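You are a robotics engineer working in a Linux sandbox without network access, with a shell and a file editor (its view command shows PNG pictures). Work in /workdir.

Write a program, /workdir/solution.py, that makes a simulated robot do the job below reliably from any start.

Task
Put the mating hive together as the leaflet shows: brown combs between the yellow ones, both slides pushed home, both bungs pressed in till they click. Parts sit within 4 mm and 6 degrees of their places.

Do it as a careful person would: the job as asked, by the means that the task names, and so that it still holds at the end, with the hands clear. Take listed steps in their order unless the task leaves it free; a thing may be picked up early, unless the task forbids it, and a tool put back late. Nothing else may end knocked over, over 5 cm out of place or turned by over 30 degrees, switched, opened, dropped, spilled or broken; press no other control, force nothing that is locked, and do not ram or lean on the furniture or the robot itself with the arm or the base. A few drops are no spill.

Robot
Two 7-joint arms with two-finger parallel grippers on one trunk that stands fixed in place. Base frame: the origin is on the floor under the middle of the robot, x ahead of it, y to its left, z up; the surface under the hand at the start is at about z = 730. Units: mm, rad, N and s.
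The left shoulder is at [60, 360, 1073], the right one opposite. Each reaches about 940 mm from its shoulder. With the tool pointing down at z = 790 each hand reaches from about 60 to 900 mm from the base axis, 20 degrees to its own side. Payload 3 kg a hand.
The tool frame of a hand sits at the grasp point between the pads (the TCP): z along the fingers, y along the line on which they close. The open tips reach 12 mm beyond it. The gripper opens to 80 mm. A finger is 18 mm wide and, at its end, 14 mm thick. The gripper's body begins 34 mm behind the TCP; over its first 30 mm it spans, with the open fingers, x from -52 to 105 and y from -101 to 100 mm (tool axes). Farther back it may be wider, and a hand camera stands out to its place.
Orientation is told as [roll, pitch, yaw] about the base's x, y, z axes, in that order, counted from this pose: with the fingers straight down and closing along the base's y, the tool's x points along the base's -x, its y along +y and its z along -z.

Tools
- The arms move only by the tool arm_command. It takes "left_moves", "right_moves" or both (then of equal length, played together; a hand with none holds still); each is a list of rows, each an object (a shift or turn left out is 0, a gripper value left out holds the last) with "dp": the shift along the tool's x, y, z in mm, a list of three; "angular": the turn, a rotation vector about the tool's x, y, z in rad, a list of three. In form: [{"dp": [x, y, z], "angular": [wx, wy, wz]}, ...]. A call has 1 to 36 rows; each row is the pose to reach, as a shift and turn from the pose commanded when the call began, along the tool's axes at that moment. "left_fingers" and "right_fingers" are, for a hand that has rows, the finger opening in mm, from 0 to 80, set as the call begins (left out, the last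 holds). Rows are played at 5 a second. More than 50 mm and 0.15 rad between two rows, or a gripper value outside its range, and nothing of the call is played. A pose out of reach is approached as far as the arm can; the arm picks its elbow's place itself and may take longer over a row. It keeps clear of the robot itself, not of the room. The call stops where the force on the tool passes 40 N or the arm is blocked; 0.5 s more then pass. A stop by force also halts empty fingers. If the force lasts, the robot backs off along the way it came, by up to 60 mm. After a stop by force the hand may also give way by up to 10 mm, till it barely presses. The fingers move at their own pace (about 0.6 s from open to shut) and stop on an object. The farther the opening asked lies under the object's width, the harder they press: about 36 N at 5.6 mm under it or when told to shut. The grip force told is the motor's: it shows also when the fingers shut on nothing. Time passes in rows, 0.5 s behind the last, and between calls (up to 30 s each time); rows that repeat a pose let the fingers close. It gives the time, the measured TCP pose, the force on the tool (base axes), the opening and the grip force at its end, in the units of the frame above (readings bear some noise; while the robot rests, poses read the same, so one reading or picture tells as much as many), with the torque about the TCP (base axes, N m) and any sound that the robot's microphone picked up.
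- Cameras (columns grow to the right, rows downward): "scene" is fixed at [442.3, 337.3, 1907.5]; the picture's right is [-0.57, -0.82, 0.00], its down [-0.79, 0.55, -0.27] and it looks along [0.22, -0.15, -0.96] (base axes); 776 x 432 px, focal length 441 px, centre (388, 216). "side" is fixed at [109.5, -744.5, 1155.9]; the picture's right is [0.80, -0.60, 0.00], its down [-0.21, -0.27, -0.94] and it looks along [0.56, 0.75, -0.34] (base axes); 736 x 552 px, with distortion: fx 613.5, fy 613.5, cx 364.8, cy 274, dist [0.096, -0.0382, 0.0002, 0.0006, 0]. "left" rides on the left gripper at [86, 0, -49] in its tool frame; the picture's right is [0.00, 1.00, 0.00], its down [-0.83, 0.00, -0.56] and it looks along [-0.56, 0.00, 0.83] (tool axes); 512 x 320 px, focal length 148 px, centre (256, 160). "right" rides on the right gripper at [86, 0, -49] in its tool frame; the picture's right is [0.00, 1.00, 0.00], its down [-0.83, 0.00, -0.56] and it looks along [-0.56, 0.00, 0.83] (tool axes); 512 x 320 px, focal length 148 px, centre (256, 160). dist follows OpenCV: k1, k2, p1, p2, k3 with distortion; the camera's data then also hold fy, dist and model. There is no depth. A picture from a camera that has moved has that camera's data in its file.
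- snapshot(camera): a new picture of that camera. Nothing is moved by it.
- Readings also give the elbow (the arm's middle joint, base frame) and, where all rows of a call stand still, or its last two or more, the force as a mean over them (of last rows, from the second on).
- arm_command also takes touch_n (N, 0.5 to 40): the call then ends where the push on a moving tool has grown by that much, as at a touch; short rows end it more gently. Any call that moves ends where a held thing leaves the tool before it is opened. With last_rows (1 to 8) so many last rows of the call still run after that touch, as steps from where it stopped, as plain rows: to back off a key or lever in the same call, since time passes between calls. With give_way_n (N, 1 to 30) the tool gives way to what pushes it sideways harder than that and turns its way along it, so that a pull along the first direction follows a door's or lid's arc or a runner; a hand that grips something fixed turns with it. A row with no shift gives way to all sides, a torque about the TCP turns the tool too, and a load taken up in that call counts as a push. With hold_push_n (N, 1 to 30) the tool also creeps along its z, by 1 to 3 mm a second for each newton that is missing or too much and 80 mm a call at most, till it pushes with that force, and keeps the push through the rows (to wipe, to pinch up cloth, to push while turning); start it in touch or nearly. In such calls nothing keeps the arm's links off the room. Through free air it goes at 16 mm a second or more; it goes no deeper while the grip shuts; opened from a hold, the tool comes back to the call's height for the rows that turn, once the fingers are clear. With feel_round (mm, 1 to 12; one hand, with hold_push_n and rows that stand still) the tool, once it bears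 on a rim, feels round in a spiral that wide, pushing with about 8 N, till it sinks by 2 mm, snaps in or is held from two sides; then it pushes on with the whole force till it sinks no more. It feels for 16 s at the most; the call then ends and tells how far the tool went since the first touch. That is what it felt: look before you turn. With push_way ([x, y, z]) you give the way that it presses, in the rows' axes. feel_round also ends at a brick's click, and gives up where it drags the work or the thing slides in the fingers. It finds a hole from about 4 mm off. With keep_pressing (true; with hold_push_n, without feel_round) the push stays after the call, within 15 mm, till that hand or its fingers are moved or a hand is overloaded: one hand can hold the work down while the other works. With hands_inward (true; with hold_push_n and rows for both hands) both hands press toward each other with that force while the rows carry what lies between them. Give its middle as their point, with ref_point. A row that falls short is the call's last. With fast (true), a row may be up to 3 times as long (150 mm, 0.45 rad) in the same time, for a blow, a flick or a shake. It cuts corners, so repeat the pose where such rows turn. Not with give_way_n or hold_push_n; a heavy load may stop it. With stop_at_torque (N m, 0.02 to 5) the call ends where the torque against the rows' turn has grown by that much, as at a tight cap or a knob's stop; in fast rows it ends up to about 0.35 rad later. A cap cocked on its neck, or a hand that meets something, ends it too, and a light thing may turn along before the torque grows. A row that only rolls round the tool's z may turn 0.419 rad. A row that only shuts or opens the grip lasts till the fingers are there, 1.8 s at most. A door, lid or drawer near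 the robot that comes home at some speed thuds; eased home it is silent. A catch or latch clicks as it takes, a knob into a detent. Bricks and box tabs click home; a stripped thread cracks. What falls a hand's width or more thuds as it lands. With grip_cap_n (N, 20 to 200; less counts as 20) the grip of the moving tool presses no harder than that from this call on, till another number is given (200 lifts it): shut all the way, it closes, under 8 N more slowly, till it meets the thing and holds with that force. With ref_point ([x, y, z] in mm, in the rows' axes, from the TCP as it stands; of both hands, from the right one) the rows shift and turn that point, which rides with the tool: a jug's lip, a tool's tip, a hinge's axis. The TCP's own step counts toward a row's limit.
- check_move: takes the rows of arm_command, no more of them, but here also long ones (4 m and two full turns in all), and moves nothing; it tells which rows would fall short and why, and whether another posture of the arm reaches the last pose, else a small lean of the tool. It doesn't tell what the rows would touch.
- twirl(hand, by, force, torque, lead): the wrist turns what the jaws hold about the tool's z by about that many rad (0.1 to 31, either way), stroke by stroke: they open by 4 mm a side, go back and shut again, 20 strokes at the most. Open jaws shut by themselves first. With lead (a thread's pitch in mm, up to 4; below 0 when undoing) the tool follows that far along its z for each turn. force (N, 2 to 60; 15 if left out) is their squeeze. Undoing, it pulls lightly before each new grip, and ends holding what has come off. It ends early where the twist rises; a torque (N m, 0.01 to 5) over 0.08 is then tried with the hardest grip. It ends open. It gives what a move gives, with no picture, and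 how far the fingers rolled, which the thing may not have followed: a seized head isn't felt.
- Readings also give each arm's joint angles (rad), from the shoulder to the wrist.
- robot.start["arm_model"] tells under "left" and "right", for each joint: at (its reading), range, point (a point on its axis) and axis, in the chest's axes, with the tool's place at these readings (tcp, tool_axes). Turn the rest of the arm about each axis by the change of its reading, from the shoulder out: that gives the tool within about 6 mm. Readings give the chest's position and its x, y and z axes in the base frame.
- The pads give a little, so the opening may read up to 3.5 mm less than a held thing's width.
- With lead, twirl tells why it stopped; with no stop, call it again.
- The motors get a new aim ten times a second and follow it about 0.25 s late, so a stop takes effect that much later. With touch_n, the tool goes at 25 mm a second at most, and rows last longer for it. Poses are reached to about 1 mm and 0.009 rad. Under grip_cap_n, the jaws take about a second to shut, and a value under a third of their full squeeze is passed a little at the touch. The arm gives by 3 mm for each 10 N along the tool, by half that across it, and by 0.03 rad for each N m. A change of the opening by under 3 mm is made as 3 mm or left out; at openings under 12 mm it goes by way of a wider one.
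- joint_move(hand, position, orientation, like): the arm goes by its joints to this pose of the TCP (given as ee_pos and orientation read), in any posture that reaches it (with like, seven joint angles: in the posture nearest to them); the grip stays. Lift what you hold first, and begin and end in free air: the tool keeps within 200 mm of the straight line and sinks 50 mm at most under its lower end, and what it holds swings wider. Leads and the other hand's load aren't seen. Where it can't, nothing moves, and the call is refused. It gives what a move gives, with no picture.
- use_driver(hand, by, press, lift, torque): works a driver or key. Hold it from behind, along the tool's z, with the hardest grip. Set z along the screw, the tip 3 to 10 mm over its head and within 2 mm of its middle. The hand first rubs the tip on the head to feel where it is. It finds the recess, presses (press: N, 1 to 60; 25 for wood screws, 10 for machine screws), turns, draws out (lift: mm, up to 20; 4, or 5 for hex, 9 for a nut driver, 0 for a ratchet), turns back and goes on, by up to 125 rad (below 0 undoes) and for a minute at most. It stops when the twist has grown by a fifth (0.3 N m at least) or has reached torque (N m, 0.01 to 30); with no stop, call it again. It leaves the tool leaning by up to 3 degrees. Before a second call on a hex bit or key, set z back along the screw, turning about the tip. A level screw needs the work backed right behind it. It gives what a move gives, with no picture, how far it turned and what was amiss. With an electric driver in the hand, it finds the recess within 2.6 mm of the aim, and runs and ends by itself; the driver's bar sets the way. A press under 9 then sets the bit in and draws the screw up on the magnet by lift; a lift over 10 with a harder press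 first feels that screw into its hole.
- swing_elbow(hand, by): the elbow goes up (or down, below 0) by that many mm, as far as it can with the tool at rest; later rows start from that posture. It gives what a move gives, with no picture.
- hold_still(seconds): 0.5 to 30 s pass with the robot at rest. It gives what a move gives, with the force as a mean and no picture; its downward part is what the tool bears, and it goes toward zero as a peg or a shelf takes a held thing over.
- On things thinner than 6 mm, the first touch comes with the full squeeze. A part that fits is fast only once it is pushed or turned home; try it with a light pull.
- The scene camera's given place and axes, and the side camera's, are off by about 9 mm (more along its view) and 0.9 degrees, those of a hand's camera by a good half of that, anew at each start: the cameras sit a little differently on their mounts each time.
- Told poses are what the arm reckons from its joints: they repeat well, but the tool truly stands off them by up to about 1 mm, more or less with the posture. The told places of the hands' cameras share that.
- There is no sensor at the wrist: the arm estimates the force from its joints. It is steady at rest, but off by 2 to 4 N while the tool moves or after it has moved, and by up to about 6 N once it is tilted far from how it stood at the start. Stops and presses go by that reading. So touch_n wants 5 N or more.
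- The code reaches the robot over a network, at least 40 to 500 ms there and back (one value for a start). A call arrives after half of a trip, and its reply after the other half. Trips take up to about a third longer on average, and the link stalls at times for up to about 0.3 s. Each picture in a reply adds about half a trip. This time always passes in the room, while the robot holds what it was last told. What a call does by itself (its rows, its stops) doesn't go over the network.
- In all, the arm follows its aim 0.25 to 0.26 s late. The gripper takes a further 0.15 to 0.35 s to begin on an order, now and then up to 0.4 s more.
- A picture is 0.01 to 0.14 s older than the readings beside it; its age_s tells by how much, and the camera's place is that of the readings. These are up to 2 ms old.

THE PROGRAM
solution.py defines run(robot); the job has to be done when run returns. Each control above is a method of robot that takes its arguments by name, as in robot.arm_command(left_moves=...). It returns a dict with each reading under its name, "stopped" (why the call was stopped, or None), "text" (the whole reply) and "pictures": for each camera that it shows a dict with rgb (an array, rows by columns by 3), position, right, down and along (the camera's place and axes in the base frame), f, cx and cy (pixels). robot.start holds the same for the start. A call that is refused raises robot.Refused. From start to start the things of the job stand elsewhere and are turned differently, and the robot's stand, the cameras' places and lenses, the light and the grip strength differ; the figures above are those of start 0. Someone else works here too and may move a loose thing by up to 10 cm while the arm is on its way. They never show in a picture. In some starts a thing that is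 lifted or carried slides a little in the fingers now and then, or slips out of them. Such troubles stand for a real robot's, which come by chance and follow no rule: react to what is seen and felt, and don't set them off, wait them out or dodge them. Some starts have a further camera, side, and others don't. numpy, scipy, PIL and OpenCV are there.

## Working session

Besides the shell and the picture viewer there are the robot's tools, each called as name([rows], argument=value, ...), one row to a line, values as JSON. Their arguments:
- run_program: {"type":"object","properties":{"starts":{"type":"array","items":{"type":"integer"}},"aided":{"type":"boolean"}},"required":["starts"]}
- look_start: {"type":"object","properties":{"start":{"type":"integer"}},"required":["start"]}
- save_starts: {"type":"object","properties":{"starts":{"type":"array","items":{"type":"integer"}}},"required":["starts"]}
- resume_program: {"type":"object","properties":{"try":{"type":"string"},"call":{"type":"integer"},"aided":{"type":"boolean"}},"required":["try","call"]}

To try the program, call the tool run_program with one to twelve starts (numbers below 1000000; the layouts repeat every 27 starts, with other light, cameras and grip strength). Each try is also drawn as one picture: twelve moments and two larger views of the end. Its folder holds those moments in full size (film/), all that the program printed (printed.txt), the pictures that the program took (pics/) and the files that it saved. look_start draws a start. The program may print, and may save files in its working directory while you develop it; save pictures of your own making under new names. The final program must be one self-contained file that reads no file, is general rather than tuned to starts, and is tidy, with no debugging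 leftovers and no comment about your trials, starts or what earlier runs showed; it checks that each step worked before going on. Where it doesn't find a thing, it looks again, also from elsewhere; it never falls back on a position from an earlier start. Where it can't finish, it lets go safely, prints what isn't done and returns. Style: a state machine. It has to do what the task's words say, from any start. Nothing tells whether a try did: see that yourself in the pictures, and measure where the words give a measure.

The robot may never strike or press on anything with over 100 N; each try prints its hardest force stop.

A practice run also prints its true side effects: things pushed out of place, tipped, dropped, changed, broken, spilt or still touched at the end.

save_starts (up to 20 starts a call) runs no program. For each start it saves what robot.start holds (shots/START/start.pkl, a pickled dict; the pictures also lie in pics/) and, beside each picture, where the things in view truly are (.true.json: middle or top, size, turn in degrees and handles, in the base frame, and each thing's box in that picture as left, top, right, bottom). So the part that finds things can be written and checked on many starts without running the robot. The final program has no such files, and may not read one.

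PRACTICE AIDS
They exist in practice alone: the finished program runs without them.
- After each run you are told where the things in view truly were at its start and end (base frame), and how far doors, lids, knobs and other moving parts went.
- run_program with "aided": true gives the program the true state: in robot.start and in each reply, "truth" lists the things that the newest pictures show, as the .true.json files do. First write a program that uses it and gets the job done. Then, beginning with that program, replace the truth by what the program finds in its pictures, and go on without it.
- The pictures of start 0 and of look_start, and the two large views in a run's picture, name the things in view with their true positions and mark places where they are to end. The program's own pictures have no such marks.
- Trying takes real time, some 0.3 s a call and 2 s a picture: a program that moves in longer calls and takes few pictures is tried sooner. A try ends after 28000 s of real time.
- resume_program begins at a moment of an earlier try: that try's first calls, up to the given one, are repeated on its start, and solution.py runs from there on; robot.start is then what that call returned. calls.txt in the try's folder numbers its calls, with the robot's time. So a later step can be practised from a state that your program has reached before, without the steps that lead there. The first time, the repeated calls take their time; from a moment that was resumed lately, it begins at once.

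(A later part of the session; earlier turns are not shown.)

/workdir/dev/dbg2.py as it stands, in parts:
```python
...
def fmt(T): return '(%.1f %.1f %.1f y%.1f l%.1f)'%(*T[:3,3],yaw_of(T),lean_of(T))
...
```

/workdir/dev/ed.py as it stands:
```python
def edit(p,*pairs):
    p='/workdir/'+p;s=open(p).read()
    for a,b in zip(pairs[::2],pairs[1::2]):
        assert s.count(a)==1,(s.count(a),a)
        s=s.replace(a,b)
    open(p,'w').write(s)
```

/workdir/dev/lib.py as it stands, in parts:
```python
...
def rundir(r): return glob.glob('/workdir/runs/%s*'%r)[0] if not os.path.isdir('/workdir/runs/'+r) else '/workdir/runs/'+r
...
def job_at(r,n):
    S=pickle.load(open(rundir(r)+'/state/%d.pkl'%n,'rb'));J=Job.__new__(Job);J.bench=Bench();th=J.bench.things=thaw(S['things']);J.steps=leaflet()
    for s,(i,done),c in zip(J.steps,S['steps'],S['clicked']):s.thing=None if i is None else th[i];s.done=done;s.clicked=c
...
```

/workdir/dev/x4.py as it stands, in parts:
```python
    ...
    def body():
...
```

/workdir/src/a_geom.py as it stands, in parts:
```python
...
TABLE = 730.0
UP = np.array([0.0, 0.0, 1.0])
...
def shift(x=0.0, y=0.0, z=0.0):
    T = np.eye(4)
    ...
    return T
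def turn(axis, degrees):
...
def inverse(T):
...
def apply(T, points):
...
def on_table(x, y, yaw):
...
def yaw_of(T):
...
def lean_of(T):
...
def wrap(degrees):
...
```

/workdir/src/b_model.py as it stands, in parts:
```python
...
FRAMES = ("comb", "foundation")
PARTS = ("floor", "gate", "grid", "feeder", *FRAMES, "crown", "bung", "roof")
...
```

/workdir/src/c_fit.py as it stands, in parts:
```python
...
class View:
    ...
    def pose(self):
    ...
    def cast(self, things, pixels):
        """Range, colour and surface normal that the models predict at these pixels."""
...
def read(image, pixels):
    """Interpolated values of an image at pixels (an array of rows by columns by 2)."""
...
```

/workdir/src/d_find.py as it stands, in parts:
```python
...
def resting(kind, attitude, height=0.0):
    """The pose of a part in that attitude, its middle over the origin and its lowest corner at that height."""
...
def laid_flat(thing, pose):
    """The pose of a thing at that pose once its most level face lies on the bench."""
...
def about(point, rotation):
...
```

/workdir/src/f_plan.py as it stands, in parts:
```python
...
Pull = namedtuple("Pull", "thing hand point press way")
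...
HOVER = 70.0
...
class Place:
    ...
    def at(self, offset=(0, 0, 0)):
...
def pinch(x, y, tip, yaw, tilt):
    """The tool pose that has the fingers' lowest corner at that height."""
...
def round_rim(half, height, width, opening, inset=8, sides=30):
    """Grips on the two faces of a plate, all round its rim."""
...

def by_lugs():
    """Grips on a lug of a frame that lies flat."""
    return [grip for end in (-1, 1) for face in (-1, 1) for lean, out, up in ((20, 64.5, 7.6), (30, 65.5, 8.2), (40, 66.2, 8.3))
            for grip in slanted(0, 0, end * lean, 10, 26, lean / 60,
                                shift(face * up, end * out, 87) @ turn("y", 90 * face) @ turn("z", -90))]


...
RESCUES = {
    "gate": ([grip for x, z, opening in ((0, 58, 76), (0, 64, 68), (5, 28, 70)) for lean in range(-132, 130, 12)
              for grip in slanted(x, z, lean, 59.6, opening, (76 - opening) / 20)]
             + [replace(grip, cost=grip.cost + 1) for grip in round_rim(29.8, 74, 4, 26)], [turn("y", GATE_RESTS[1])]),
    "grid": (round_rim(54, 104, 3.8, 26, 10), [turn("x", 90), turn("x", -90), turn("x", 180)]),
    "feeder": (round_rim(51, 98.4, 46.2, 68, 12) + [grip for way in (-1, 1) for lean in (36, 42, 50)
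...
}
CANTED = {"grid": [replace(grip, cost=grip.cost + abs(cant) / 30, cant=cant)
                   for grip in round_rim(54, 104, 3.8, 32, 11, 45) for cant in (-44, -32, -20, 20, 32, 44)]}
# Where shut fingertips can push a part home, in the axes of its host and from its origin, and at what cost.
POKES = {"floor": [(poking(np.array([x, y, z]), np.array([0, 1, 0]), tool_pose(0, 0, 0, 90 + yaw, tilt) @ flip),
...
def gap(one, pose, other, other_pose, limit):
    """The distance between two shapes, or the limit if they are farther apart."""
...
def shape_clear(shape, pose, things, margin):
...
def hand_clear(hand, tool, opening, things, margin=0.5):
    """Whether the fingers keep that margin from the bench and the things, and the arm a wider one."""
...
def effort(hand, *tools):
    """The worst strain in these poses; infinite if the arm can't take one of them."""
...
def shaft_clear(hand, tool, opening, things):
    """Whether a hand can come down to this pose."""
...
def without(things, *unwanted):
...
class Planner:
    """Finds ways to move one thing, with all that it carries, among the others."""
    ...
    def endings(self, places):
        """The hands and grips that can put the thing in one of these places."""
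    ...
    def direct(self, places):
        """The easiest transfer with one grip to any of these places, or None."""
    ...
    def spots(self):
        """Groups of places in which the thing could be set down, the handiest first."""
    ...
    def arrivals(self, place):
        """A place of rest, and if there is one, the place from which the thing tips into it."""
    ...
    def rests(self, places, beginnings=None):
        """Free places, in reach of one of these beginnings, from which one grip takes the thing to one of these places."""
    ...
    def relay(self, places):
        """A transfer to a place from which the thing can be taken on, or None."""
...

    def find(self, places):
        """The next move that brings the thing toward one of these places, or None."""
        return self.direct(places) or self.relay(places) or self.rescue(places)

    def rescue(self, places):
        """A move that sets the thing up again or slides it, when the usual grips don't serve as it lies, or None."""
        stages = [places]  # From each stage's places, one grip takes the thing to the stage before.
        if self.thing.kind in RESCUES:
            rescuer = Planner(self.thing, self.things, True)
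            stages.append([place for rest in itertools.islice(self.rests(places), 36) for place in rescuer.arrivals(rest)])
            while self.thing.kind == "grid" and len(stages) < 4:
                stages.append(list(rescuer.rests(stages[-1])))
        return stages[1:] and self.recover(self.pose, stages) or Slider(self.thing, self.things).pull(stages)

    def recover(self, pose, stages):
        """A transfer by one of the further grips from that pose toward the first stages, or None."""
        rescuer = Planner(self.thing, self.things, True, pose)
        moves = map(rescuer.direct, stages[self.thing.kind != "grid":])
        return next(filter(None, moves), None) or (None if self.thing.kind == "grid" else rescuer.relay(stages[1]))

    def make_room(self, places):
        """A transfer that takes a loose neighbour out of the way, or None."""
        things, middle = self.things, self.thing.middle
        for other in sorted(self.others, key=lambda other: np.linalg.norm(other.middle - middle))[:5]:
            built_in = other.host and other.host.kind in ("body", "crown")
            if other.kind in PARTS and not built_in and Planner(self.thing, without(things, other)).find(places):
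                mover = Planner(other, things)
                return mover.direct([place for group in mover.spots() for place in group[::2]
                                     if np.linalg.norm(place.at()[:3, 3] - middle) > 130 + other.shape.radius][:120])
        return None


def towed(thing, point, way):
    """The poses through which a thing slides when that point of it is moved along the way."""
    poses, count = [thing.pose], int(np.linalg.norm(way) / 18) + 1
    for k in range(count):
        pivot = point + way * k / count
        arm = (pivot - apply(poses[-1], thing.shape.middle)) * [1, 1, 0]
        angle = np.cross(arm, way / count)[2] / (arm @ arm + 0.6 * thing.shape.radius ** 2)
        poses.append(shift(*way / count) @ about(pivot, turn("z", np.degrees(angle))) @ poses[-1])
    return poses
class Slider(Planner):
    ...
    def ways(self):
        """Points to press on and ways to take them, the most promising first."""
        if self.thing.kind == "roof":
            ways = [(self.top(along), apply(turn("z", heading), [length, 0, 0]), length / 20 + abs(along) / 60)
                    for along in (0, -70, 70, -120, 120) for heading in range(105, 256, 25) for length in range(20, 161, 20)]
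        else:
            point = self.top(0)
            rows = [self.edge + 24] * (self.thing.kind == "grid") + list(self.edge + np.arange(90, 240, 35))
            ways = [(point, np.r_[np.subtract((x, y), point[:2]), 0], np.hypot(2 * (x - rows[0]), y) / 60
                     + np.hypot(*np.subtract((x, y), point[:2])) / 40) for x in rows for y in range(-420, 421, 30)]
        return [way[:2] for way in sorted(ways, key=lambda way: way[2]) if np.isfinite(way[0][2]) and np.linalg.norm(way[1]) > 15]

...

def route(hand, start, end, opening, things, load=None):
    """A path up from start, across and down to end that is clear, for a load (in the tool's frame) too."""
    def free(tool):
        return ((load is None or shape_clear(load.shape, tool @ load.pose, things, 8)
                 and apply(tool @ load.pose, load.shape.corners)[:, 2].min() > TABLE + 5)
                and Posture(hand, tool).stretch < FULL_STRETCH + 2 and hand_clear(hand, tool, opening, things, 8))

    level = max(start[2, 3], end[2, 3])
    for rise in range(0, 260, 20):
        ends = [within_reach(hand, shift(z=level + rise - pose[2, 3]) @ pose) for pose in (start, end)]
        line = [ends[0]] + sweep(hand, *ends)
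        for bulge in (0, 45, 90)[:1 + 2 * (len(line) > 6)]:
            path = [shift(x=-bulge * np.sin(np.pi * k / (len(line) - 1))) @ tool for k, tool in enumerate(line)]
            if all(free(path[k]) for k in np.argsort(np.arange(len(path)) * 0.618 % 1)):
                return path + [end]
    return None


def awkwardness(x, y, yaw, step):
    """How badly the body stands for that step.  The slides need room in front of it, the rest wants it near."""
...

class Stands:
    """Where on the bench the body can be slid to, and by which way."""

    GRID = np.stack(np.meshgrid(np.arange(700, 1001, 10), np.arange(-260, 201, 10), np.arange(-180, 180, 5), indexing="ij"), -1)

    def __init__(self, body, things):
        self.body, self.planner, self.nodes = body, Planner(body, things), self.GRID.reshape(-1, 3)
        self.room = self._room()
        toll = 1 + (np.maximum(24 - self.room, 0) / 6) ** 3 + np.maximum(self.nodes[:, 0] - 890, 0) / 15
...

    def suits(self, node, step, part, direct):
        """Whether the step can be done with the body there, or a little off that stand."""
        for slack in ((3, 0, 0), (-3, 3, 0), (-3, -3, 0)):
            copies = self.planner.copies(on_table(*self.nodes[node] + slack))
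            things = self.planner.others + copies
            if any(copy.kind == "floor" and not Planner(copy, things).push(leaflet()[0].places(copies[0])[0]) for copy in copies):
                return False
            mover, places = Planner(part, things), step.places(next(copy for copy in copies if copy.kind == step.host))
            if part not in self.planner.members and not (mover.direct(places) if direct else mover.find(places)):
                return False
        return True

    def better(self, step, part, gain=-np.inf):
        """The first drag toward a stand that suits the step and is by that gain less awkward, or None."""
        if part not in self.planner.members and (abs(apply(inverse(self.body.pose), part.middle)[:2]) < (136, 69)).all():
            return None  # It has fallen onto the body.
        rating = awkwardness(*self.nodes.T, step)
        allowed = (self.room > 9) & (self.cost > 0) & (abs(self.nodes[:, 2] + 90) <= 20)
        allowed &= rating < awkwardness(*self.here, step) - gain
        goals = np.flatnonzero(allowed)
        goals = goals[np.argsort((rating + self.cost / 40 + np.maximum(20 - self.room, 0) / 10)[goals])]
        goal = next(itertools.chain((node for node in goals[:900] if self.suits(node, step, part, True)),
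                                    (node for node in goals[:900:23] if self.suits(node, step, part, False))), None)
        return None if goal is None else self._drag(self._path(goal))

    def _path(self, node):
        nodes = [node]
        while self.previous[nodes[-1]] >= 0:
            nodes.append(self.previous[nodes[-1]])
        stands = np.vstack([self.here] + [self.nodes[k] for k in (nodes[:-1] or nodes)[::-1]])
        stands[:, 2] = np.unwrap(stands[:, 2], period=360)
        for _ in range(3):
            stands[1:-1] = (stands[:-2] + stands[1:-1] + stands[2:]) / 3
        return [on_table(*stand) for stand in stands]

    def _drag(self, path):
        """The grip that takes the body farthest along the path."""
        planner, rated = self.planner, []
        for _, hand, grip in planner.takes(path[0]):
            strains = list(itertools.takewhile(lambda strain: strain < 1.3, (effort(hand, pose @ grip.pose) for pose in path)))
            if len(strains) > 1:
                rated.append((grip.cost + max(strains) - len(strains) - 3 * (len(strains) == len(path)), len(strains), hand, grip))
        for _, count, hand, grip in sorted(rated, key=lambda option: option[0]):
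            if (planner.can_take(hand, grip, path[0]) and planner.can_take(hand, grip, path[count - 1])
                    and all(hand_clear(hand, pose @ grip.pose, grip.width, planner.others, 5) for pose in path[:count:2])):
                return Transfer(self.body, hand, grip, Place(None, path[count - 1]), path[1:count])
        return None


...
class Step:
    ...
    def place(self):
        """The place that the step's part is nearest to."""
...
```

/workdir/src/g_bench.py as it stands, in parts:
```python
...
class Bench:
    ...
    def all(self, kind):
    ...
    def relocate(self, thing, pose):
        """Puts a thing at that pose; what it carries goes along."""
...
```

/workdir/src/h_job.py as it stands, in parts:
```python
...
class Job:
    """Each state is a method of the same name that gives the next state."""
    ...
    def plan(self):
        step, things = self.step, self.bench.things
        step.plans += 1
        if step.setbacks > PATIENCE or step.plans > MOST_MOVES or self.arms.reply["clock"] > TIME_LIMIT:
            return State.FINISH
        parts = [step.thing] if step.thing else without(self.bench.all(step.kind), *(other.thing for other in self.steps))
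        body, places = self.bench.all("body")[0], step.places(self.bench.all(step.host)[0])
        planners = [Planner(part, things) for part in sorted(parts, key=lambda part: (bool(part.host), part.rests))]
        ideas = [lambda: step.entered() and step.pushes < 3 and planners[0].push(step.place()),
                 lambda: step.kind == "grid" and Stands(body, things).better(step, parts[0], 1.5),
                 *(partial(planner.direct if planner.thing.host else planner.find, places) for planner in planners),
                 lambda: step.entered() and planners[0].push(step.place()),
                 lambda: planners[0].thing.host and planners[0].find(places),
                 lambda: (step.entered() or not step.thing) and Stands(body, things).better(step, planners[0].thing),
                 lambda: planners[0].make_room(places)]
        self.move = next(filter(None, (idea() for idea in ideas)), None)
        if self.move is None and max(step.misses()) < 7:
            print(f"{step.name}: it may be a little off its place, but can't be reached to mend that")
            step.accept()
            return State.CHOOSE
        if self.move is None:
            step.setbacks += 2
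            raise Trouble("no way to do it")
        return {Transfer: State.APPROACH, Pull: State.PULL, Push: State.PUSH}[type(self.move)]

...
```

View /tmp/o2.png

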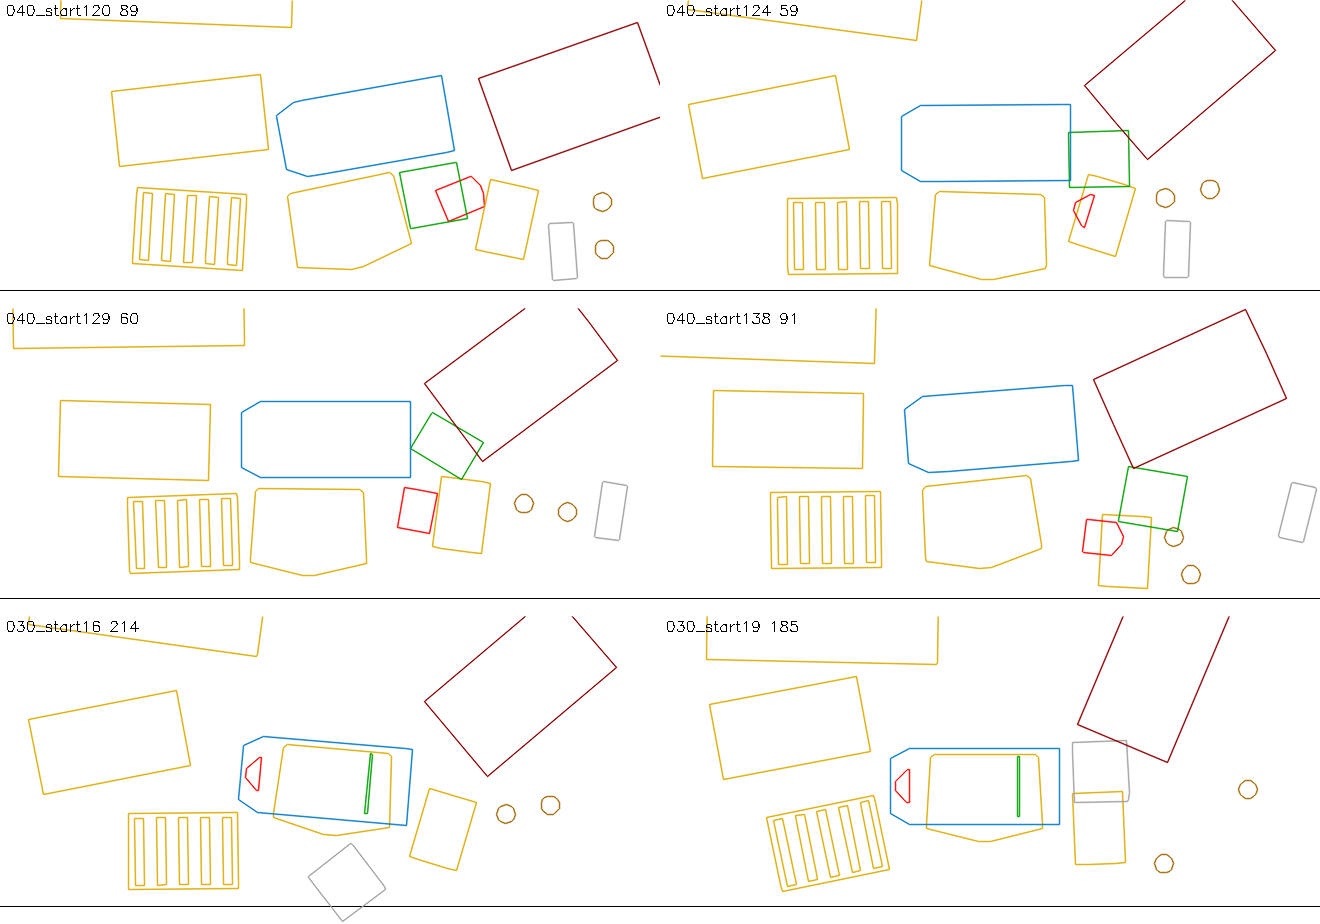

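```bash
cd /workdir && cat > /tmp/e1.py <<'EOF'
exec(open('dev/ed.py').read())
edit('src/f_plan.py','''CANTED = {"grid": [replace(grip, cost=grip.cost + abs(cant) / 30, cant=cant)
                   for grip in round_rim(54, 104, 3.8, 32, 11, 45) for cant in (-44, -32, -20, 20, 32, 44)]}
''','''CANTED = {"grid": canted(round_rim(54, 104, 3.8, 32, 11, 45), 20, 32, 44),
          "feeder": canted(round_rim(51, 98.4, 46.2, 78, 11, 45), 20, 28),
          **dict.fromkeys(FRAMES, canted(round_rim(50, 92, 15.4, 46, 11, 45), 20, 30, 40))}
''','''def by_lugs():''','''def canted(grips, *angles):
    return [replace(grip, cost=grip.cost + angle / 30, cant=way * angle) for grip in grips for angle in angles for way in (-1, 1)]


def by_lugs():''',
'''[self.edge + 24] * (self.thing.kind == "grid") + list(self.edge + np.arange(90, 240, 35))''','''[self.edge + 24] * (self.thing.kind in CANTED) + list(self.edge + np.arange(90, 240, 35))''')
EOF
python /tmp/e1.py; time timeout 570 dev/tr | cut -c1-150
```

```text
4.6   bung  [ 788. -129.  874.] 0 0s r w34 t16>15 l0 | DONE
4.7   bung  [665. -73. 741.] 0 0s r w34 t18>15 l0 | DONE
8.7   bung  [ 590. -490.  747.] 93 9s r w34 t11>15 l90 | l w34 t48>25 l17 | l w34 t0>1 l1 | DONE
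4.3   comb  [651. 374. 801.] 8 0s l w16 t20>20 l0 | DONE
4.4   comb  [622. 190. 747.] 82 6s r w10 t24>60 l82 | l w15 t37>45 l0 | l w16 t20>20 l0 | DONE
4.5   comb  [652. 453. 801.] 0 3s l w16 t0>0 l0 | l w16 t20>20 l0 | DONE
8.3   comb  [790.  22. 799.] 83 6s NONE(0)
8.4   comb  [599. 157. 845.] 41 0s r w16 t25>20 l0 | DONE
8.5   comb  [765. 304. 747.] 89 7s NONE(0)
4.2   feede [ 641. -250.  779.] 0 0s r w8 t16>16 l0 | DONE
8.2   feede [ 655. -294.  805.] 0 0s r w8 t8>8 l0 | DONE
4.0   gate  [819. 112. 753.] 68 2s NONE(0)
8.0   gate  [700. -53. 736.] 72 19s pull l(-63,-37) | l w60 t6>27 l69 | l w60 t33>50 l14 | l w15 t45>45 l0 | DONE
4.1   grid  [ 735. -212.  784.] 90 5s pull r(6,-57) | CANT-20 | r w4 t60>30 l0 | DONE
8.1   grid  [795. -85. 868.] 46 2s l w4 t15>60 l0 | r w4 t10>10 l0 | DONE
20.7  bung  [581. -22. 751.] 93 8s r w34 t12>15 l90 | l w34 t42>31 l17 | l w34 t0>0 l0 | DONE
24.4  bung  [ 535. -161.  741.] 0 0s l w34 t2>0 l0 | DONE
24.5  bung  [613.  47. 758.] 0 0s l w34 t2>0 l0 | DONE
16.3  comb  [784.  24. 857.] 35 2s l w15 t10>45 l0 | l w16 t20>20 l0 | DONE
16.5  comb  [766. 297. 746.] 90 6s NONE(0)
19.3  comb  [683. 170. 776.] 0 0s l w16 t10>10 l0 | DONE
19.4  comb  [652. 200. 783.] 19 4s CANT-20 | l w15 t18>0 l0 | l w16 t10>10 l0 | DONE
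19.5  comb  [610. 360. 846.] 100 2s CANT-30 | l w15 t96>30 l0 | l w16 t10>10 l0 | DONE
20.2  comb  [784.  57. 803.] 82 7s l w15 t8>8 l82 | l w15 t22>60 l0 | l w16 t10>10 l0 | DONE
20.3  comb  [694. 189. 785.] 81 0s l w16 t54>28 l0 | DONE
20.4  comb  [868. 228. 743.] 97 5s NONE(0)
24.2  comb  [592. 202. 800.] 1 5s l w16 t1>0 l0 | l w16 t20>20 l0 | DONE
24.3  comb  [594. 286. 845.] 40 0s l w16 t24>20 l0 | DONE
19.2  feede [793. -69. 799.] 89 4s NONE(0)
16.6  found [816. 238. 755.] 97 4s NONE(0)
19.6  found [803.  16. 860.] 36 2s l w15 t11>45 l0 | r w16 t10>10 l0 | DONE
20.5  found [605. 269. 784.] 3 0s l w16 t28>28 l0 | DONE
16.0  gate  [702. -42. 746.] 91 46s NONE(2)
19.0  gate  [804.  54. 761.] 90 3s NONE(0)
20.0  gate  [ 618. -199.  743.] 90 0s l w15 t35>55 l0 | DONE
24.0  gate  [ 656. -145.  737.] 64 1s l w60 t27>50 l14 | l w15 t55>35 l0 | DONE
16.1  grid  [783. -85. 868.] 41 4s r w4 t5>45 l0 | r w4 t0>0 l0 | DONE
20.1  grid  [788. -78. 868.] 46 2s CANT-32 | l w4 t8>45 l0 | r w4 t10>10 l0 | DONE
24.1  grid  [821. -15. 751.] 90 9s NONE(0)
real	1m46.530s
user	2m53.560s
sys	0m0.167s
```

```bash
cd /workdir && time dev/tp | cut -c1-200; ./mk2 "dict(calls=1400, sb=12, clock=3200)"
```

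```text
0 flR22~1.0 Pl28 gaL15 B[gr]l(760,10,-80) roR-20 3s/1
1 B[fl]l(834,19,-115) B[fl]l(810,20,-95) flR22~0.7 Pr28 gaL25 B[gr]l(770,10,-80) roR10~1.0 6s/1
2 B[fl]l(870,-10,180) B[fl]r(830,-10,-95) relay[fl]l(601,0) flR22~1.1 Pr28 B[ga]r(820,0,-90) gaL5 B[gr]r(730,-10,-90) pull36@0(-54,25) roR10 45s/18
3 B[fl]l(891,44,180) B[fl]l(899,18,-140) B[fl]r(830,-10,-90) flL22~0.9 Pl16 flipr gaL55~0.7 B[gr]r(730,-10,-90) pull-24@0(-18,8) roR-30 9s/1
4 flR22~0.7 Pr28 gaL5~1.2 B[gr]l(730,30,-95) roR10~0.7 4s/1
5 B[fl]r(860,-100,-65) B[fl]r(820,-80,-90) Pl28 gaL35~0.7 B[gr]r(750,-90,-100) crL-10~0.7 roR-20~0.6 6s/1
6 flR22~0.9 Pr28 gaL25~0.9 B[gr]r(740,10,-100) roR10~0.7 4s/1
7 B[fl]l(890,30,180) B[fl]l(810,20,-100) flR22~0.5 Pr28 B[ga]l(810,30,-90) gaL15 B[gr]l(770,10,-80) pull-36@0(-72,-33) roR-30 10s/2
8 relay[fl]l(601,0) flR22~1.1 Pr28 B[ga]r(820,-20,-90) gaL35 B[gr]r(740,-30,-95) roR-10~0.9 6s/1
9 Pl28 flipr gaL45 B[gr]r(730,-70,-90) pull-36@0(-72,33) roR0 10s/4
10 B[fl]l(860,26,-120) B[fl]r(820,30,-100) flR22~0.6 Pr28 B[ga]l(830,-10,-85) gaL25 B[gr]r(790,0,-85) coL10~0.5 roR-30~0.7 12s/4
11 B[fl]l(840,30,-105) flR22~0.5 Pr28 B[ga]r(840,-10,-90) gaL45~0.9 B[gr]l(730,20,-90) roR-30~1.3 10s/4
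12 flL22~0.6 Pl28 B[ga]r(820,-80,-90) pull0@1(-44,30) relay[ga]r(556,19) flipr gaL55~0.7 B[gr]r(710,-50,-85) roR-20 96s/71
13 Pr28 flipr gaL35~0.9 B[gr]l(730,70,-90) pull24@0(-90,-42) roR10 13s/6
14 Pr28 B[ga]l(820,60,-90) relay[ga]l(556,19) flipr gaL55 B[gr]l(730,10,-90) pull24@-70(-64,-76) roR-30 95s/73
15 flL22~0.9 Pl16 B[ga]r(850,-50,-85) flipr gaL55~0.7 B[gr]r(750,-60,-85) roR-10 63s/56
16 flR22~1.3 Pr16 gaL15 B[gr]l(740,0,-95) pull-36@0(-25,30) roR-30 9s/2
17 B[fl]l(890,10,175) B[fl]l(889,10,-135) B[fl]r(820,0,-90) flL22~1.3 Pl16 B[ga]r(810,20,-95) relay[ga]r(570,33) flipr gaL55~0.9 B[gr]l(750,-30,-95) pull-24@-69(-36,16) roR-30 100s/79
18 flR22~1.1 Pr16 relay[ga]l(608,32) gaL35 B[gr]l(730,-10,-90) pull-36@0(-80,0) roR10 12s/6
19 flL22~1.0 Pl16 flipr gaL35 B[gr]r(730,10,-90) pull36@0(-36,16) roR-30 13s/3
20 flL22~2.0 Pl28 flipr gaL45 B[gr]l(730,-10,-90) pull36@0(-90,-42) roR10~0.7 16s/9
21 flR22~0.8 Pl28 B[ga]l(840,-10,-85) gaL-70~0.9 B[gr]l(730,-30,-90) pull36@0(-38,-45) roR-20~0.6 20s/11
22 flR22~1.3 Pl28 relay[ga]r(556,19) flipr gaL55 B[gr]l(730,-10,-90) pull24@0(-20,0) roR-30~0.5 14s/6
23 flR22~0.7 Pr28 relay[ga]l(608,32) gaL35 B[gr]l(730,70,-90) pull-36@-69(-100,0) roR-30 17s/11
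24 flR22~0.8 Pr28 B[ga]l(830,-10,-85) gaL25 B[gr]r(730,-20,-90) roR-30~0.7 9s/3
25 flR22~1.1 Pl28 gaL25 B[gr]l(730,-10,-90) pull-36@0(-72,33) roR10 11s/6
26 B[fl]r(850,-20,-90) flL22~0.7 Pl16 B[ga]r(840,-20,-80) gaL15 B[gr]l(780,-30,-105) buR15~0.9 pull24@70(-108,-50) roR10 27s/12
real	5m56.694s
user	9m22.206s
sys	0m3.996s
```

```bash
cd /workdir && cp -r src src_bak_5 && cat > /tmp/e1.py <<'EOF'
exec(open('dev/ed.py').read())
s=open('src/f_plan.py').read()
a=s[s.index('    def find(self, places):\n        """The next move'):s.index('def route(')]
b=s[s.index('class Stands:'):s.index('    def suits(self')]
c=s[s.index('    def _path(self, node):'):s.index('    def _drag(self, path):')]
edit('src/f_plan.py',a,'''    def find(self, places):
        """The next move that brings the thing toward one of these places, or None."""
        if self.thing.kind == "roof":
            return self.direct(places) or self.relay(places) or Slider(self.thing, self.things).draw_in(places)
        return self.direct(places) or self.relay(places) or self.recover(self.pose, self.stages(places))

    def stages(self, places):
        """For a fallen thing, lists of places: from those of each, one grip takes it to those of the one before."""
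        stages = [places]
        if self.thing.kind in RESCUES:
            rescuer = Planner(self.thing, self.things, True)
            stages.append([place for rest in itertools.islice(self.rests(places), 36) for place in rescuer.arrivals(rest)])
            while self.thing.kind == "grid" and len(stages) < 4:
                stages.append(list(rescuer.rests(stages[-1])))
        return stages

    def recover(self, pose, stages):
        """A transfer by one of the further grips from that pose to as early a stage as can be, or None."""
        if len(stages) < 2 or not stages[1]:
            return None
        rescuer = Planner(self.thing, self.things, True, pose)
        if self.thing.kind == "grid":
            return next(filter(None, map(rescuer.direct, stages)), None)
        return rescuer.direct(stages[1]) or rescuer.relay(stages[1])

    def slide(self, places):
        return Slider(self.thing, self.things).fetch(places)

    def make_room(self, places, attempt):
        """A transfer that takes a loose neighbour out of the way, if that attempt then succeeds, or None."""
        things, middle = self.things, self.thing.middle
        for other in sorted(self.others, key=lambda other: np.linalg.norm(other.middle - middle))[:5]:
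            built_in = other.host and other.host.kind in ("body", "crown")
            if other.kind in PARTS and not built_in:
                mover = Planner(other, things)
                move = mover.direct([place for group in mover.spots() for place in group[::2]
                                     if np.linalg.norm(place.at()[:3, 3] - middle) > 130 + other.shape.radius][:120])
                if move and attempt(Planner(self.thing, without(things, other) + mover.copies(move.place.at())), places):
                    return move
        return None


class Lanes:
    """The ways on which an outline can be slid among other things, over a grid of stands: x, y and yaw."""

    def __init__(self, here, outline, others, *axes):
        grid = np.stack(np.meshgrid(*axes, indexing="ij"), -1)
        self.here, self.nodes, self.room = here, grid.reshape(-1, 3), self._room(grid, outline, others)
        toll = 1 + (np.maximum(24 - self.room, 0) / 6) ** 3 + np.maximum(self.nodes[:, 0] - 890, 0) / 15
        index, links = np.arange(len(self.nodes)).reshape(grid.shape[:3]), []
        for step in list(itertools.product((-1, 0, 1), repeat=3))[:13]:
            a, b = index.ravel(), np.roll(index, step, (0, 1, 2)).ravel()
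            near = (abs(self.nodes[a, :2] - self.nodes[b, :2]) <= 10.1).all(1) & (abs(step[2]) < len(axes[2]))
            links.append(np.c_[a, b, np.linalg.norm(step) * (toll[a] + toll[b]) / 2][near])
        a, b, length = np.vstack(links).T
        start = np.argmin(np.hypot(*(self.nodes[:, :2] - here[:2]).T) + abs(wrap(self.nodes[:, 2] - here[2])))
        graph = csr_matrix((length, (a.astype(int), b.astype(int))), shape=(len(toll), len(toll)))
        self.cost, self.previous = dijkstra(graph, False, start, return_predecessors=True)

    @staticmethod
    def _room(grid, outline, others):
        """For each stand, the distance between the outline and the nearest other thing."""
        def cells(points):
            return np.clip((points[..., :2] - (400, -800)) / 2, 0, 799).round().astype(np.int32)

        free = np.ones((800, 800), np.uint8)
        for thing in others:
            cv2.fillConvexPoly(free, cv2.convexHull(cells(apply(thing.pose, thing.shape.corners))), 0)
        distance = 2 * (cv2.distanceTransform(free, cv2.DIST_L2, 5) - cv2.distanceTransform(1 - free, cv2.DIST_L2, 5))
        room = np.zeros(grid.shape[:3])
        for k, yaw in enumerate(grid[0, 0, :, 2]):
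            where = cells(grid[:, :, k, None, :2] + apply(turn("z", yaw), outline)[:, :2])
            room[:, :, k] = distance[where[..., 1], where[..., 0]].min(-1)
        return room.ravel()

    def trail(self, node):
        """The nodes from the start to that one."""
        nodes = [node]
        while self.previous[nodes[-1]] >= 0:
            nodes.append(self.previous[nodes[-1]])
        return nodes[::-1]

    def path(self, node):
        stands = np.vstack([self.here, self.nodes[self.trail(node)[1:] or [node]]])
        stands[:, 2] = np.unwrap(stands[:, 2], period=360)
        for _ in range(3):
            stands[1:-1] = (stands[:-2] + stands[1:-1] + stands[2:]) / 3
        return [on_table(*stand) for stand in stands]


def towed(thing, point, way):
    """The poses through which a thing slides when that point of it is moved along the way; a heavy one swings round."""
    poses, count = [thing.pose], int(np.linalg.norm(way) / 18) + 1
    for k in range(count):
        pivot = point + way * k / count
        arm = (pivot - apply(poses[-1], thing.shape.middle)) * [1, 1, 0] * (thing.kind == "roof")
        angle = np.cross(arm, way / count)[2] / (arm @ arm + 0.6 * thing.shape.radius ** 2)
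        poses.append(shift(*way / count) @ about(pivot, turn("z", np.degrees(angle))) @ poses[-1])
    return poses


class Slider(Planner):
    """Finds ways to press on a thing that can't be gripped where it lies, and to slide it to where it can."""

    def top(self, offset):
        """The point on top of the thing, over that offset from its middle."""
        sky = apply(self.pose, self.thing.shape.middle + offset) + 300 * UP
        return sky - self.thing.shape.cast(apply(inverse(self.pose), sky), -self.pose[2:3, :3])[0][0] * UP

    def is_free(self, poses, margin):
        """Whether the thing keeps that margin on the way, or gets no nearer to those that it is close to."""
        for other in self.others:
            gaps = [gap(self.thing.shape, pose, other.shape, other.pose, margin) for pose in poses]
            if min(gaps) < gaps[0] - 1.5:
                return False
        return True

    def press(self, point, way):
        """The easiest way to go that way with shut fingertips on that point, or None."""
        presses = [pinch(*point + 10 * UP, yaw, tilt) for yaw in range(0, 360, 15) for tilt in (0, 12, -12, 24, -24, 36, -36, 45)]
        rated = [(effort(hand, press, shift(z=HOVER) @ press, shift(*way) @ press) + 1 + press[2, 2], hand, press)
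                 for hand in HANDS for press in presses]
        for cost, hand, press in sorted(rated, key=lambda option: option[0])[:90]:
            tools = (shift(*way * share - 10 * UP) @ press for share in np.linspace(0, 1, int(np.linalg.norm(way) / 18) + 2))
            if (cost < 1.5 and shaft_clear(hand, press, 0, self.others + self.members)
                    and all(hand_clear(hand, tool, 0, self.others) for tool in tools)):
                return Pull(self.thing, hand, point, press, way)
        return None

    def draw_in(self, places):
        """A slide along its ridge that brings the roof within reach of a grip, else as near as it can, or None."""
        ways = [(length / 20 + abs(along) / 60, self.top([along, 0, 0]), apply(turn("z", heading), [length, 0, 0]))
                for along in (0, -70, 70, -120, 120) for heading in range(105, 256, 25) for length in range(20, 161, 20)]
        nearest, best = self.thing.middle[0] - 25, None
        for _, point, way in sorted(ways, key=lambda way: way[0]) if any(self.endings(places)) and not self.thing.host else ():
            *_, end = poses = towed(self.thing, point, way)
            pull = shape_clear(self.thing.shape, end, self.others, 12) and self.is_free(poses, 12) and self.press(point, way)
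            if pull and all(Planner(self.thing, self.things, pose=shift(x=x) @ end).direct(places) for x in (0, 15)):
                return pull
            if pull and end[0, 3] < nearest:
                nearest, best = end[0, 3], pull
        return best

    def fetch(self, places):
        """The first leg of a slide that brings a fallen part to where it can be set up again, or None."""
        thing, stages = self.thing, self.stages(places)
        point = self.top([0, 0, 41 * (thing.kind in FRAMES)])  # A frame is pressed on its top bar.
        if thing.host or thing.kind == "bung" or not (stages[1:] and stages[1] and TABLE < point[2] < TABLE + 75):
            return None
        here, flat = thing.middle * [1, 1, 0], laid_flat(thing, self.pose)
        lanes = Lanes(here, apply(flat, thing.shape.edge_points) - here, self.others,
                      self.edge + 24 + np.arange(0, 400, 10), np.arange(-600, 601, 10), [0])
        row, column = (lanes.nodes[:, :2] - lanes.nodes[0, :2]).round().T
        spaced = (row % 30 == 0) & (column % 30 == 0) & (lanes.room > 10) & (np.linalg.norm(lanes.nodes - here, axis=1) > 15)
        goals = [node for node in np.argsort(lanes.cost) if spaced[node]
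                 and (np.minimum(np.maximum.accumulate(rooms := lanes.room[lanes.trail(node)]), 3) < rooms + 2).all()]
        inland = [node for node in goals if row[node] > 30 and thing.kind != "grid"]
        for goal in inland[:8] + [node for node in goals if row[node] == 0][:10] + inland[8:80:4]:
            if all(self.recover(shift(*lanes.nodes[goal] - here + (x, 0, 0)) @ flat, stages) for x in (0, 4)):
                ways = [pose[:3, 3] * [1, 1, 0] - here for pose in lanes.path(goal)[:1:-1]]
                legs = (self.press(point, way) for way in ways[::2] if self.is_free(towed(thing, point, way), 4))
                if pull := next(filter(None, legs), None):
                    return pull
        return None


''',b,'''class Stands(Lanes):
    """Where on the bench the body can be slid to, and by which way."""

    def __init__(self, body, things):
        self.body, self.planner = body, Planner(body, things)
        outline = np.vstack([apply(member.pose, member.shape.edge_points[::3]) for member in self.planner.copies(np.eye(4))])
        outline = outline[(outline[:, 2] < 20) & ((abs(outline[:, :2]) > (135, 68)).any(1))]
        super().__init__(np.r_[body.pose[:2, 3], yaw_of(body.pose)], outline, self.planner.others,
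                         np.arange(700, 1001, 10), np.arange(-260, 201, 10), np.arange(-180, 180, 5))
        self.allowed = (self.room > 9) & (self.cost > 0) & (abs(self.nodes[:, 2] + 90) <= 20)

    def carries(self, part):
        """Whether a part has fallen onto the body."""
        return part not in self.planner.members and (abs(apply(inverse(self.body.pose), part.middle)[:2]) < (136, 69)).all()

''',c,'''    def aside(self, step, part):
        """The first drag toward a stand that leaves a fallen part more room and still serves the step, or None."""
        distance, present = (np.hypot(*(stands[..., :2] - part.middle[:2]).T) for stands in (self.nodes, self.here))
        goals = np.flatnonzero(self.allowed & (distance > present + 40) & (present < 300) & (not self.carries(part)))
        for goal in goals[np.argsort((self.cost / 8 - distance)[goals])][:1500:15]:
            copies = self.planner.copies(on_table(*self.nodes[goal]))
            places = step.places(next(copy for copy in copies if copy.kind == step.host))
            if any(Planner(part, self.planner.others + copies).endings(places[:4])) and (drag := self._drag(self.path(goal))):
                return drag
        return None

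''',
'''        if part not in self.planner.members and (abs(apply(inverse(self.body.pose), part.middle)[:2]) < (136, 69)).all():
            return None  # It has fallen onto the body.
        rating = awkwardness(*self.nodes.T, step)
        allowed = (self.room > 9) & (self.cost > 0) & (abs(self.nodes[:, 2] + 90) <= 20)
        allowed &= rating < awkwardness(*self.here, step) - gain
        goals = np.flatnonzero(allowed)
''','''        rating = awkwardness(*self.nodes.T, step)
        goals = np.flatnonzero(self.allowed & (rating < awkwardness(*self.here, step) - gain) & (not self.carries(part)))
''','self._drag(self._path(goal))','self._drag(self.path(goal))')
edit('src/h_job.py','''step.kind == "grid" and Stands(body''','''step.kind == "grid" and parts[0].host and Stands(body''',
'''                 lambda: planners[0].make_room(places)]''','''                 lambda: planners[0].make_room(places, Planner.find),
                 lambda: planners[0].slide(places),
                 lambda: planners[0].make_room(places, Planner.slide),
                 lambda: not planners[0].thing.host and Stands(body, things).aside(step, planners[0].thing)]''')
EOF
python /tmp/e1.py; cat dev/drops.py; cat > dev/t_job.py <<'EOF'
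# offline chains through Job.plan.  python dev/t_job.py PART MODE ARG
import sys;_a=sys.argv[:]
exec(open('/workdir/dev/drops.py').read())
import re
np.set_printoptions(precision=0,suppress=True,linewidth=200)
def chain(J):
    out=[];st=J.step
    for _ in range(12):
        try: state=J.plan()
        except Trouble: return out+['NONE']
        m=J.move;t=m.thing
        if isinstance(m,Pull): out.append('pull%s(%d,%d)'%(m.hand[0],*m.way[:2]));t.pose=laid_flat(t,towed(t,m.point,m.way)[-1]);t.rests=True
        elif m.track: out.append('B(%d,%d,%d)'%(*m.place.pose[:2,3],yaw_of(m.place.pose)));J.bench.relocate(t,m.place.pose)
        elif m.place.host and m.place.host.kind==st.host: return out+['DONE']
        else:
            out.append('%s%s%s l%.0f'%(t.kind[:2],m.hand[0].upper(),'c%d'%m.grip.cant if m.grip.cant else '',lean_of(m.place.at())));t.pose=m.place.at() if m.place.host else m.place.settled;t.host=m.place.host;t.rests=not t.host
    return out+['LOOP']
NAMES={'grid':'queen grid','feeder':'feeder','comb':'brown comb 1','gate':'entrance slide','foundation':'yellow frame by the grid','bung':'bung 1'}
def before(r,kind):
    c=[int(x) for x in re.findall(r'APPROACH \[%s\] #(\d+)'%NAMES[kind],open(rundir(r)+'/log.txt').read())]
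    ns=sorted(int(f.split('/')[-1][:-4]) for f in glob.glob(rundir(r)+'/state/*.pkl'));return job_at(r,max(n for n in ns if n<=c[-1]))
def flat_case(kind,n):
    runs=[d.split('/')[-1] for d in sorted(glob.glob('/workdir/runs/037*'))];rg=np.random.default_rng(n);r=runs[n%len(runs)]
    J=before(r,kind);things=J.bench.things;t=[u for u in things if u.kind==kind and not (u.host and u.host.kind=='body')][0];home=t.middle;t.host=None;t.rests=True;body=J.bench.all('body')[0]
    while True:
        p=home+(body.middle-home)*rg.uniform(0,.7)+rg.normal(size=3)*70+(25,0,0)
        t.pose=on_table(p[0],p[1],rg.uniform(0,360))@resting(kind,turn('y',rg.choice([90,-90])))
        if p[0]>550 and shape_clear(t.shape,t.pose,without(things,t),1) and (abs(apply(inverse(body.pose),t.middle)[:2])>(136,69)).any():break
    for u in J.bench.all(kind):
        if u is not t and u.host and u.host.kind=='rack': J.bench.things.remove(u)
    return J,t,r
if __name__=='__main__':
    part=int(_a[1])
    if _a[2]=='states':
        for r,n in eval(_a[3])[part::2]:
            t0=time.time();c=chain(job_at(r,n));print(r,n,'%.0fs'%(time.time()-t0),' | '.join(c),flush=True)
    else:
        for n in eval(_a[3])[part::2]:
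            J,t,r=flat_case(_a[2],n);m=t.middle;t0=time.time();c=chain(J);print(n,r[9:],t.kind,m[:2],'%.0fs'%(time.time()-t0),' | '.join(c),flush=True)
EOF
cat > dev/tj <<'EOF'
#!/bin/bash
cd /workdir; export OMP_NUM_THREADS=1; (timeout ${3:-560} python dev/t_job.py 0 $1 "$2" >/tmp/h0 2>&1 & timeout ${3:-560} python dev/t_job.py 1 $1 "$2" >/tmp/h1 2>&1; wait); sort -n /tmp/h0 /tmp/h1
EOF
chmod +x dev/tj; time dev/tj comb "range(12)"
```

```text
exec(open('/workdir/dev/lib.py').read())
def all_drops():
    out=[]
    for d in sorted(glob.glob('/workdir/runs/029*')):
        seen=[]
        for i,e in enumerate(pickle.load(open(d+'/drops.pkl','rb'))):
            r=d.split('/')[-1];v=lv(r,e['views'][0]);known=[t.middle for t in v.things if t.kind==e['kind']]+[c for k,c in seen if k==e['kind']]
            u=max(e['truth'],key=lambda u:min([np.linalg.norm(np.array(u['centre'])-m) for m in known]+[999]))
            e.update(run=r,i=i,true=u,name='%s.%d'%(r[9:],i),earlier=list(seen));seen.append((e['kind'],np.array(u['centre'])));out.append(e)
    return out
def crop_at(im,px,sc,w=150,h=120):
    im=cv2.copyMakeBorder(im,999,999,999,999,0);x,y=(np.clip(px,0,(512,320))*sc+999).astype(int);return np.ascontiguousarray(im[y-h:y+h,x-w:x+w])
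0 120 comb [560.  97.] 6s coR l82 | DONE
1 121 comb [615. 231.] 95s B(830,10,-85) | coL l82 | coR l0 | DONE
2 122 comb [593. 182.] 16s coL l82 | coL l0 | DONE
3 123 comb [927.  62.] 40s NONE
4 124 comb [908. 200.] 65s NONE
5 125 comb [571.  44.] 89s B(760,-10,-95) | coR l82 | DONE
6 126 comb [592. 160.] 7s coR l82 | DONE
7 127 comb [582.  50.] 47s B(770,0,-75) | coR l82 | DONE
8 128 comb [570. 151.] 9s coR l82 | DONE
9 129 comb [656. 431.] 3s coL l82 | DONE
10 138 comb [602.  85.] 62s B(740,-20,-95) | coR l82 | DONE
11 144 comb [653. 501.] 6s coL l82 | coL l0 | DONE
real	4m41.809s
user	6m51.478s
sys	0m0.903s
```

```bash
cd /workdir && cat > /tmp/d.py <<'EOF'
import sys
exec(open('/workdir/dev/t_job.py').read().split("if __name__=='__main__':\n    part")[0])
J,t,r=flat_case('comb',0)
print([(u.kind,u.host and u.host.kind,fmt(u.pose)) for u in J.bench.things if u.kind in FRAMES],J.step.name)
for _ in range(2):
    J.plan();m=J.move;print(m.thing is t,m.hand,fmt(m.thing.pose),fmt(m.place.at()),m.place.host and m.place.host.kind,m.grip.pose.round(2)*10,m.grip.width)
    t.pose=m.place.settled
EOF
python /tmp/d.py
```

```text
[('comb', 'body', '(707.6 -20.9 758.9 y-85.0 l0.0)'), ('comb', None, '(567.9 142.3 738.0 y80.2 l90.0)'), ('foundation', 'rack', '(621.8 214.8 748.0 y-93.4 l0.0)'), ('foundation', 'rack', '(626.5 294.7 748.0 y-93.4 l0.0)')] brown comb 1
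True right (567.9 142.3 738.0 y80.2 l90.0) (695.6 -240.0 779.6 y-90.0 l82.4) None [[  3.  -0.  -9.  76.]
 [ -9.  -0.  -3. 645.]
 [ -0.  10.  -0. 870.]
 [  0.   0.   0.  10.]] 10
True left (695.6 -240.0 779.6 y-90.0 l82.4) (704.6 14.0 758.9 y95.0 l0.0) body [[  0.  10.  -0.   0.]
 [  9.  -0.  -5.   0.]
 [ -5.   0.  -9. 926.]
 [  0.   0.   0.  10.]] 16
```

```bash
cd /workdir && ls && wc -l src/*.py && ls runs | tail -5 && cat mk2
```

```text
__pycache__
clean_038.py
dev
mk
mk2
pics
runs
shots
solution.py
src
src_bak_0
src_bak_1
src_bak_2
src_bak_3
src_bak_4
src_bak_5
start0
tools
v
   207 src/a_geom.py
    95 src/b_model.py
   217 src/c_fit.py
   252 src/d_find.py
   142 src/d_hunt.py
   183 src/e_arm.py
   683 src/f_plan.py
   171 src/g_bench.py
   465 src/h_job.py
     4 src/z_run.py
  2419 total
041_start124
041_start129
042_start122
042_start124
042_start129
#!/bin/bash
# ./mk2 "dict(resume=('runs/016_start0',80),stop='feeder')"
cd /workdir; (cat src/[a-y]*.py; echo; echo "CFG=${1:-dict()}"; cat dev/dbg2.py) > solution.py; python -m py_compile solution.py
```

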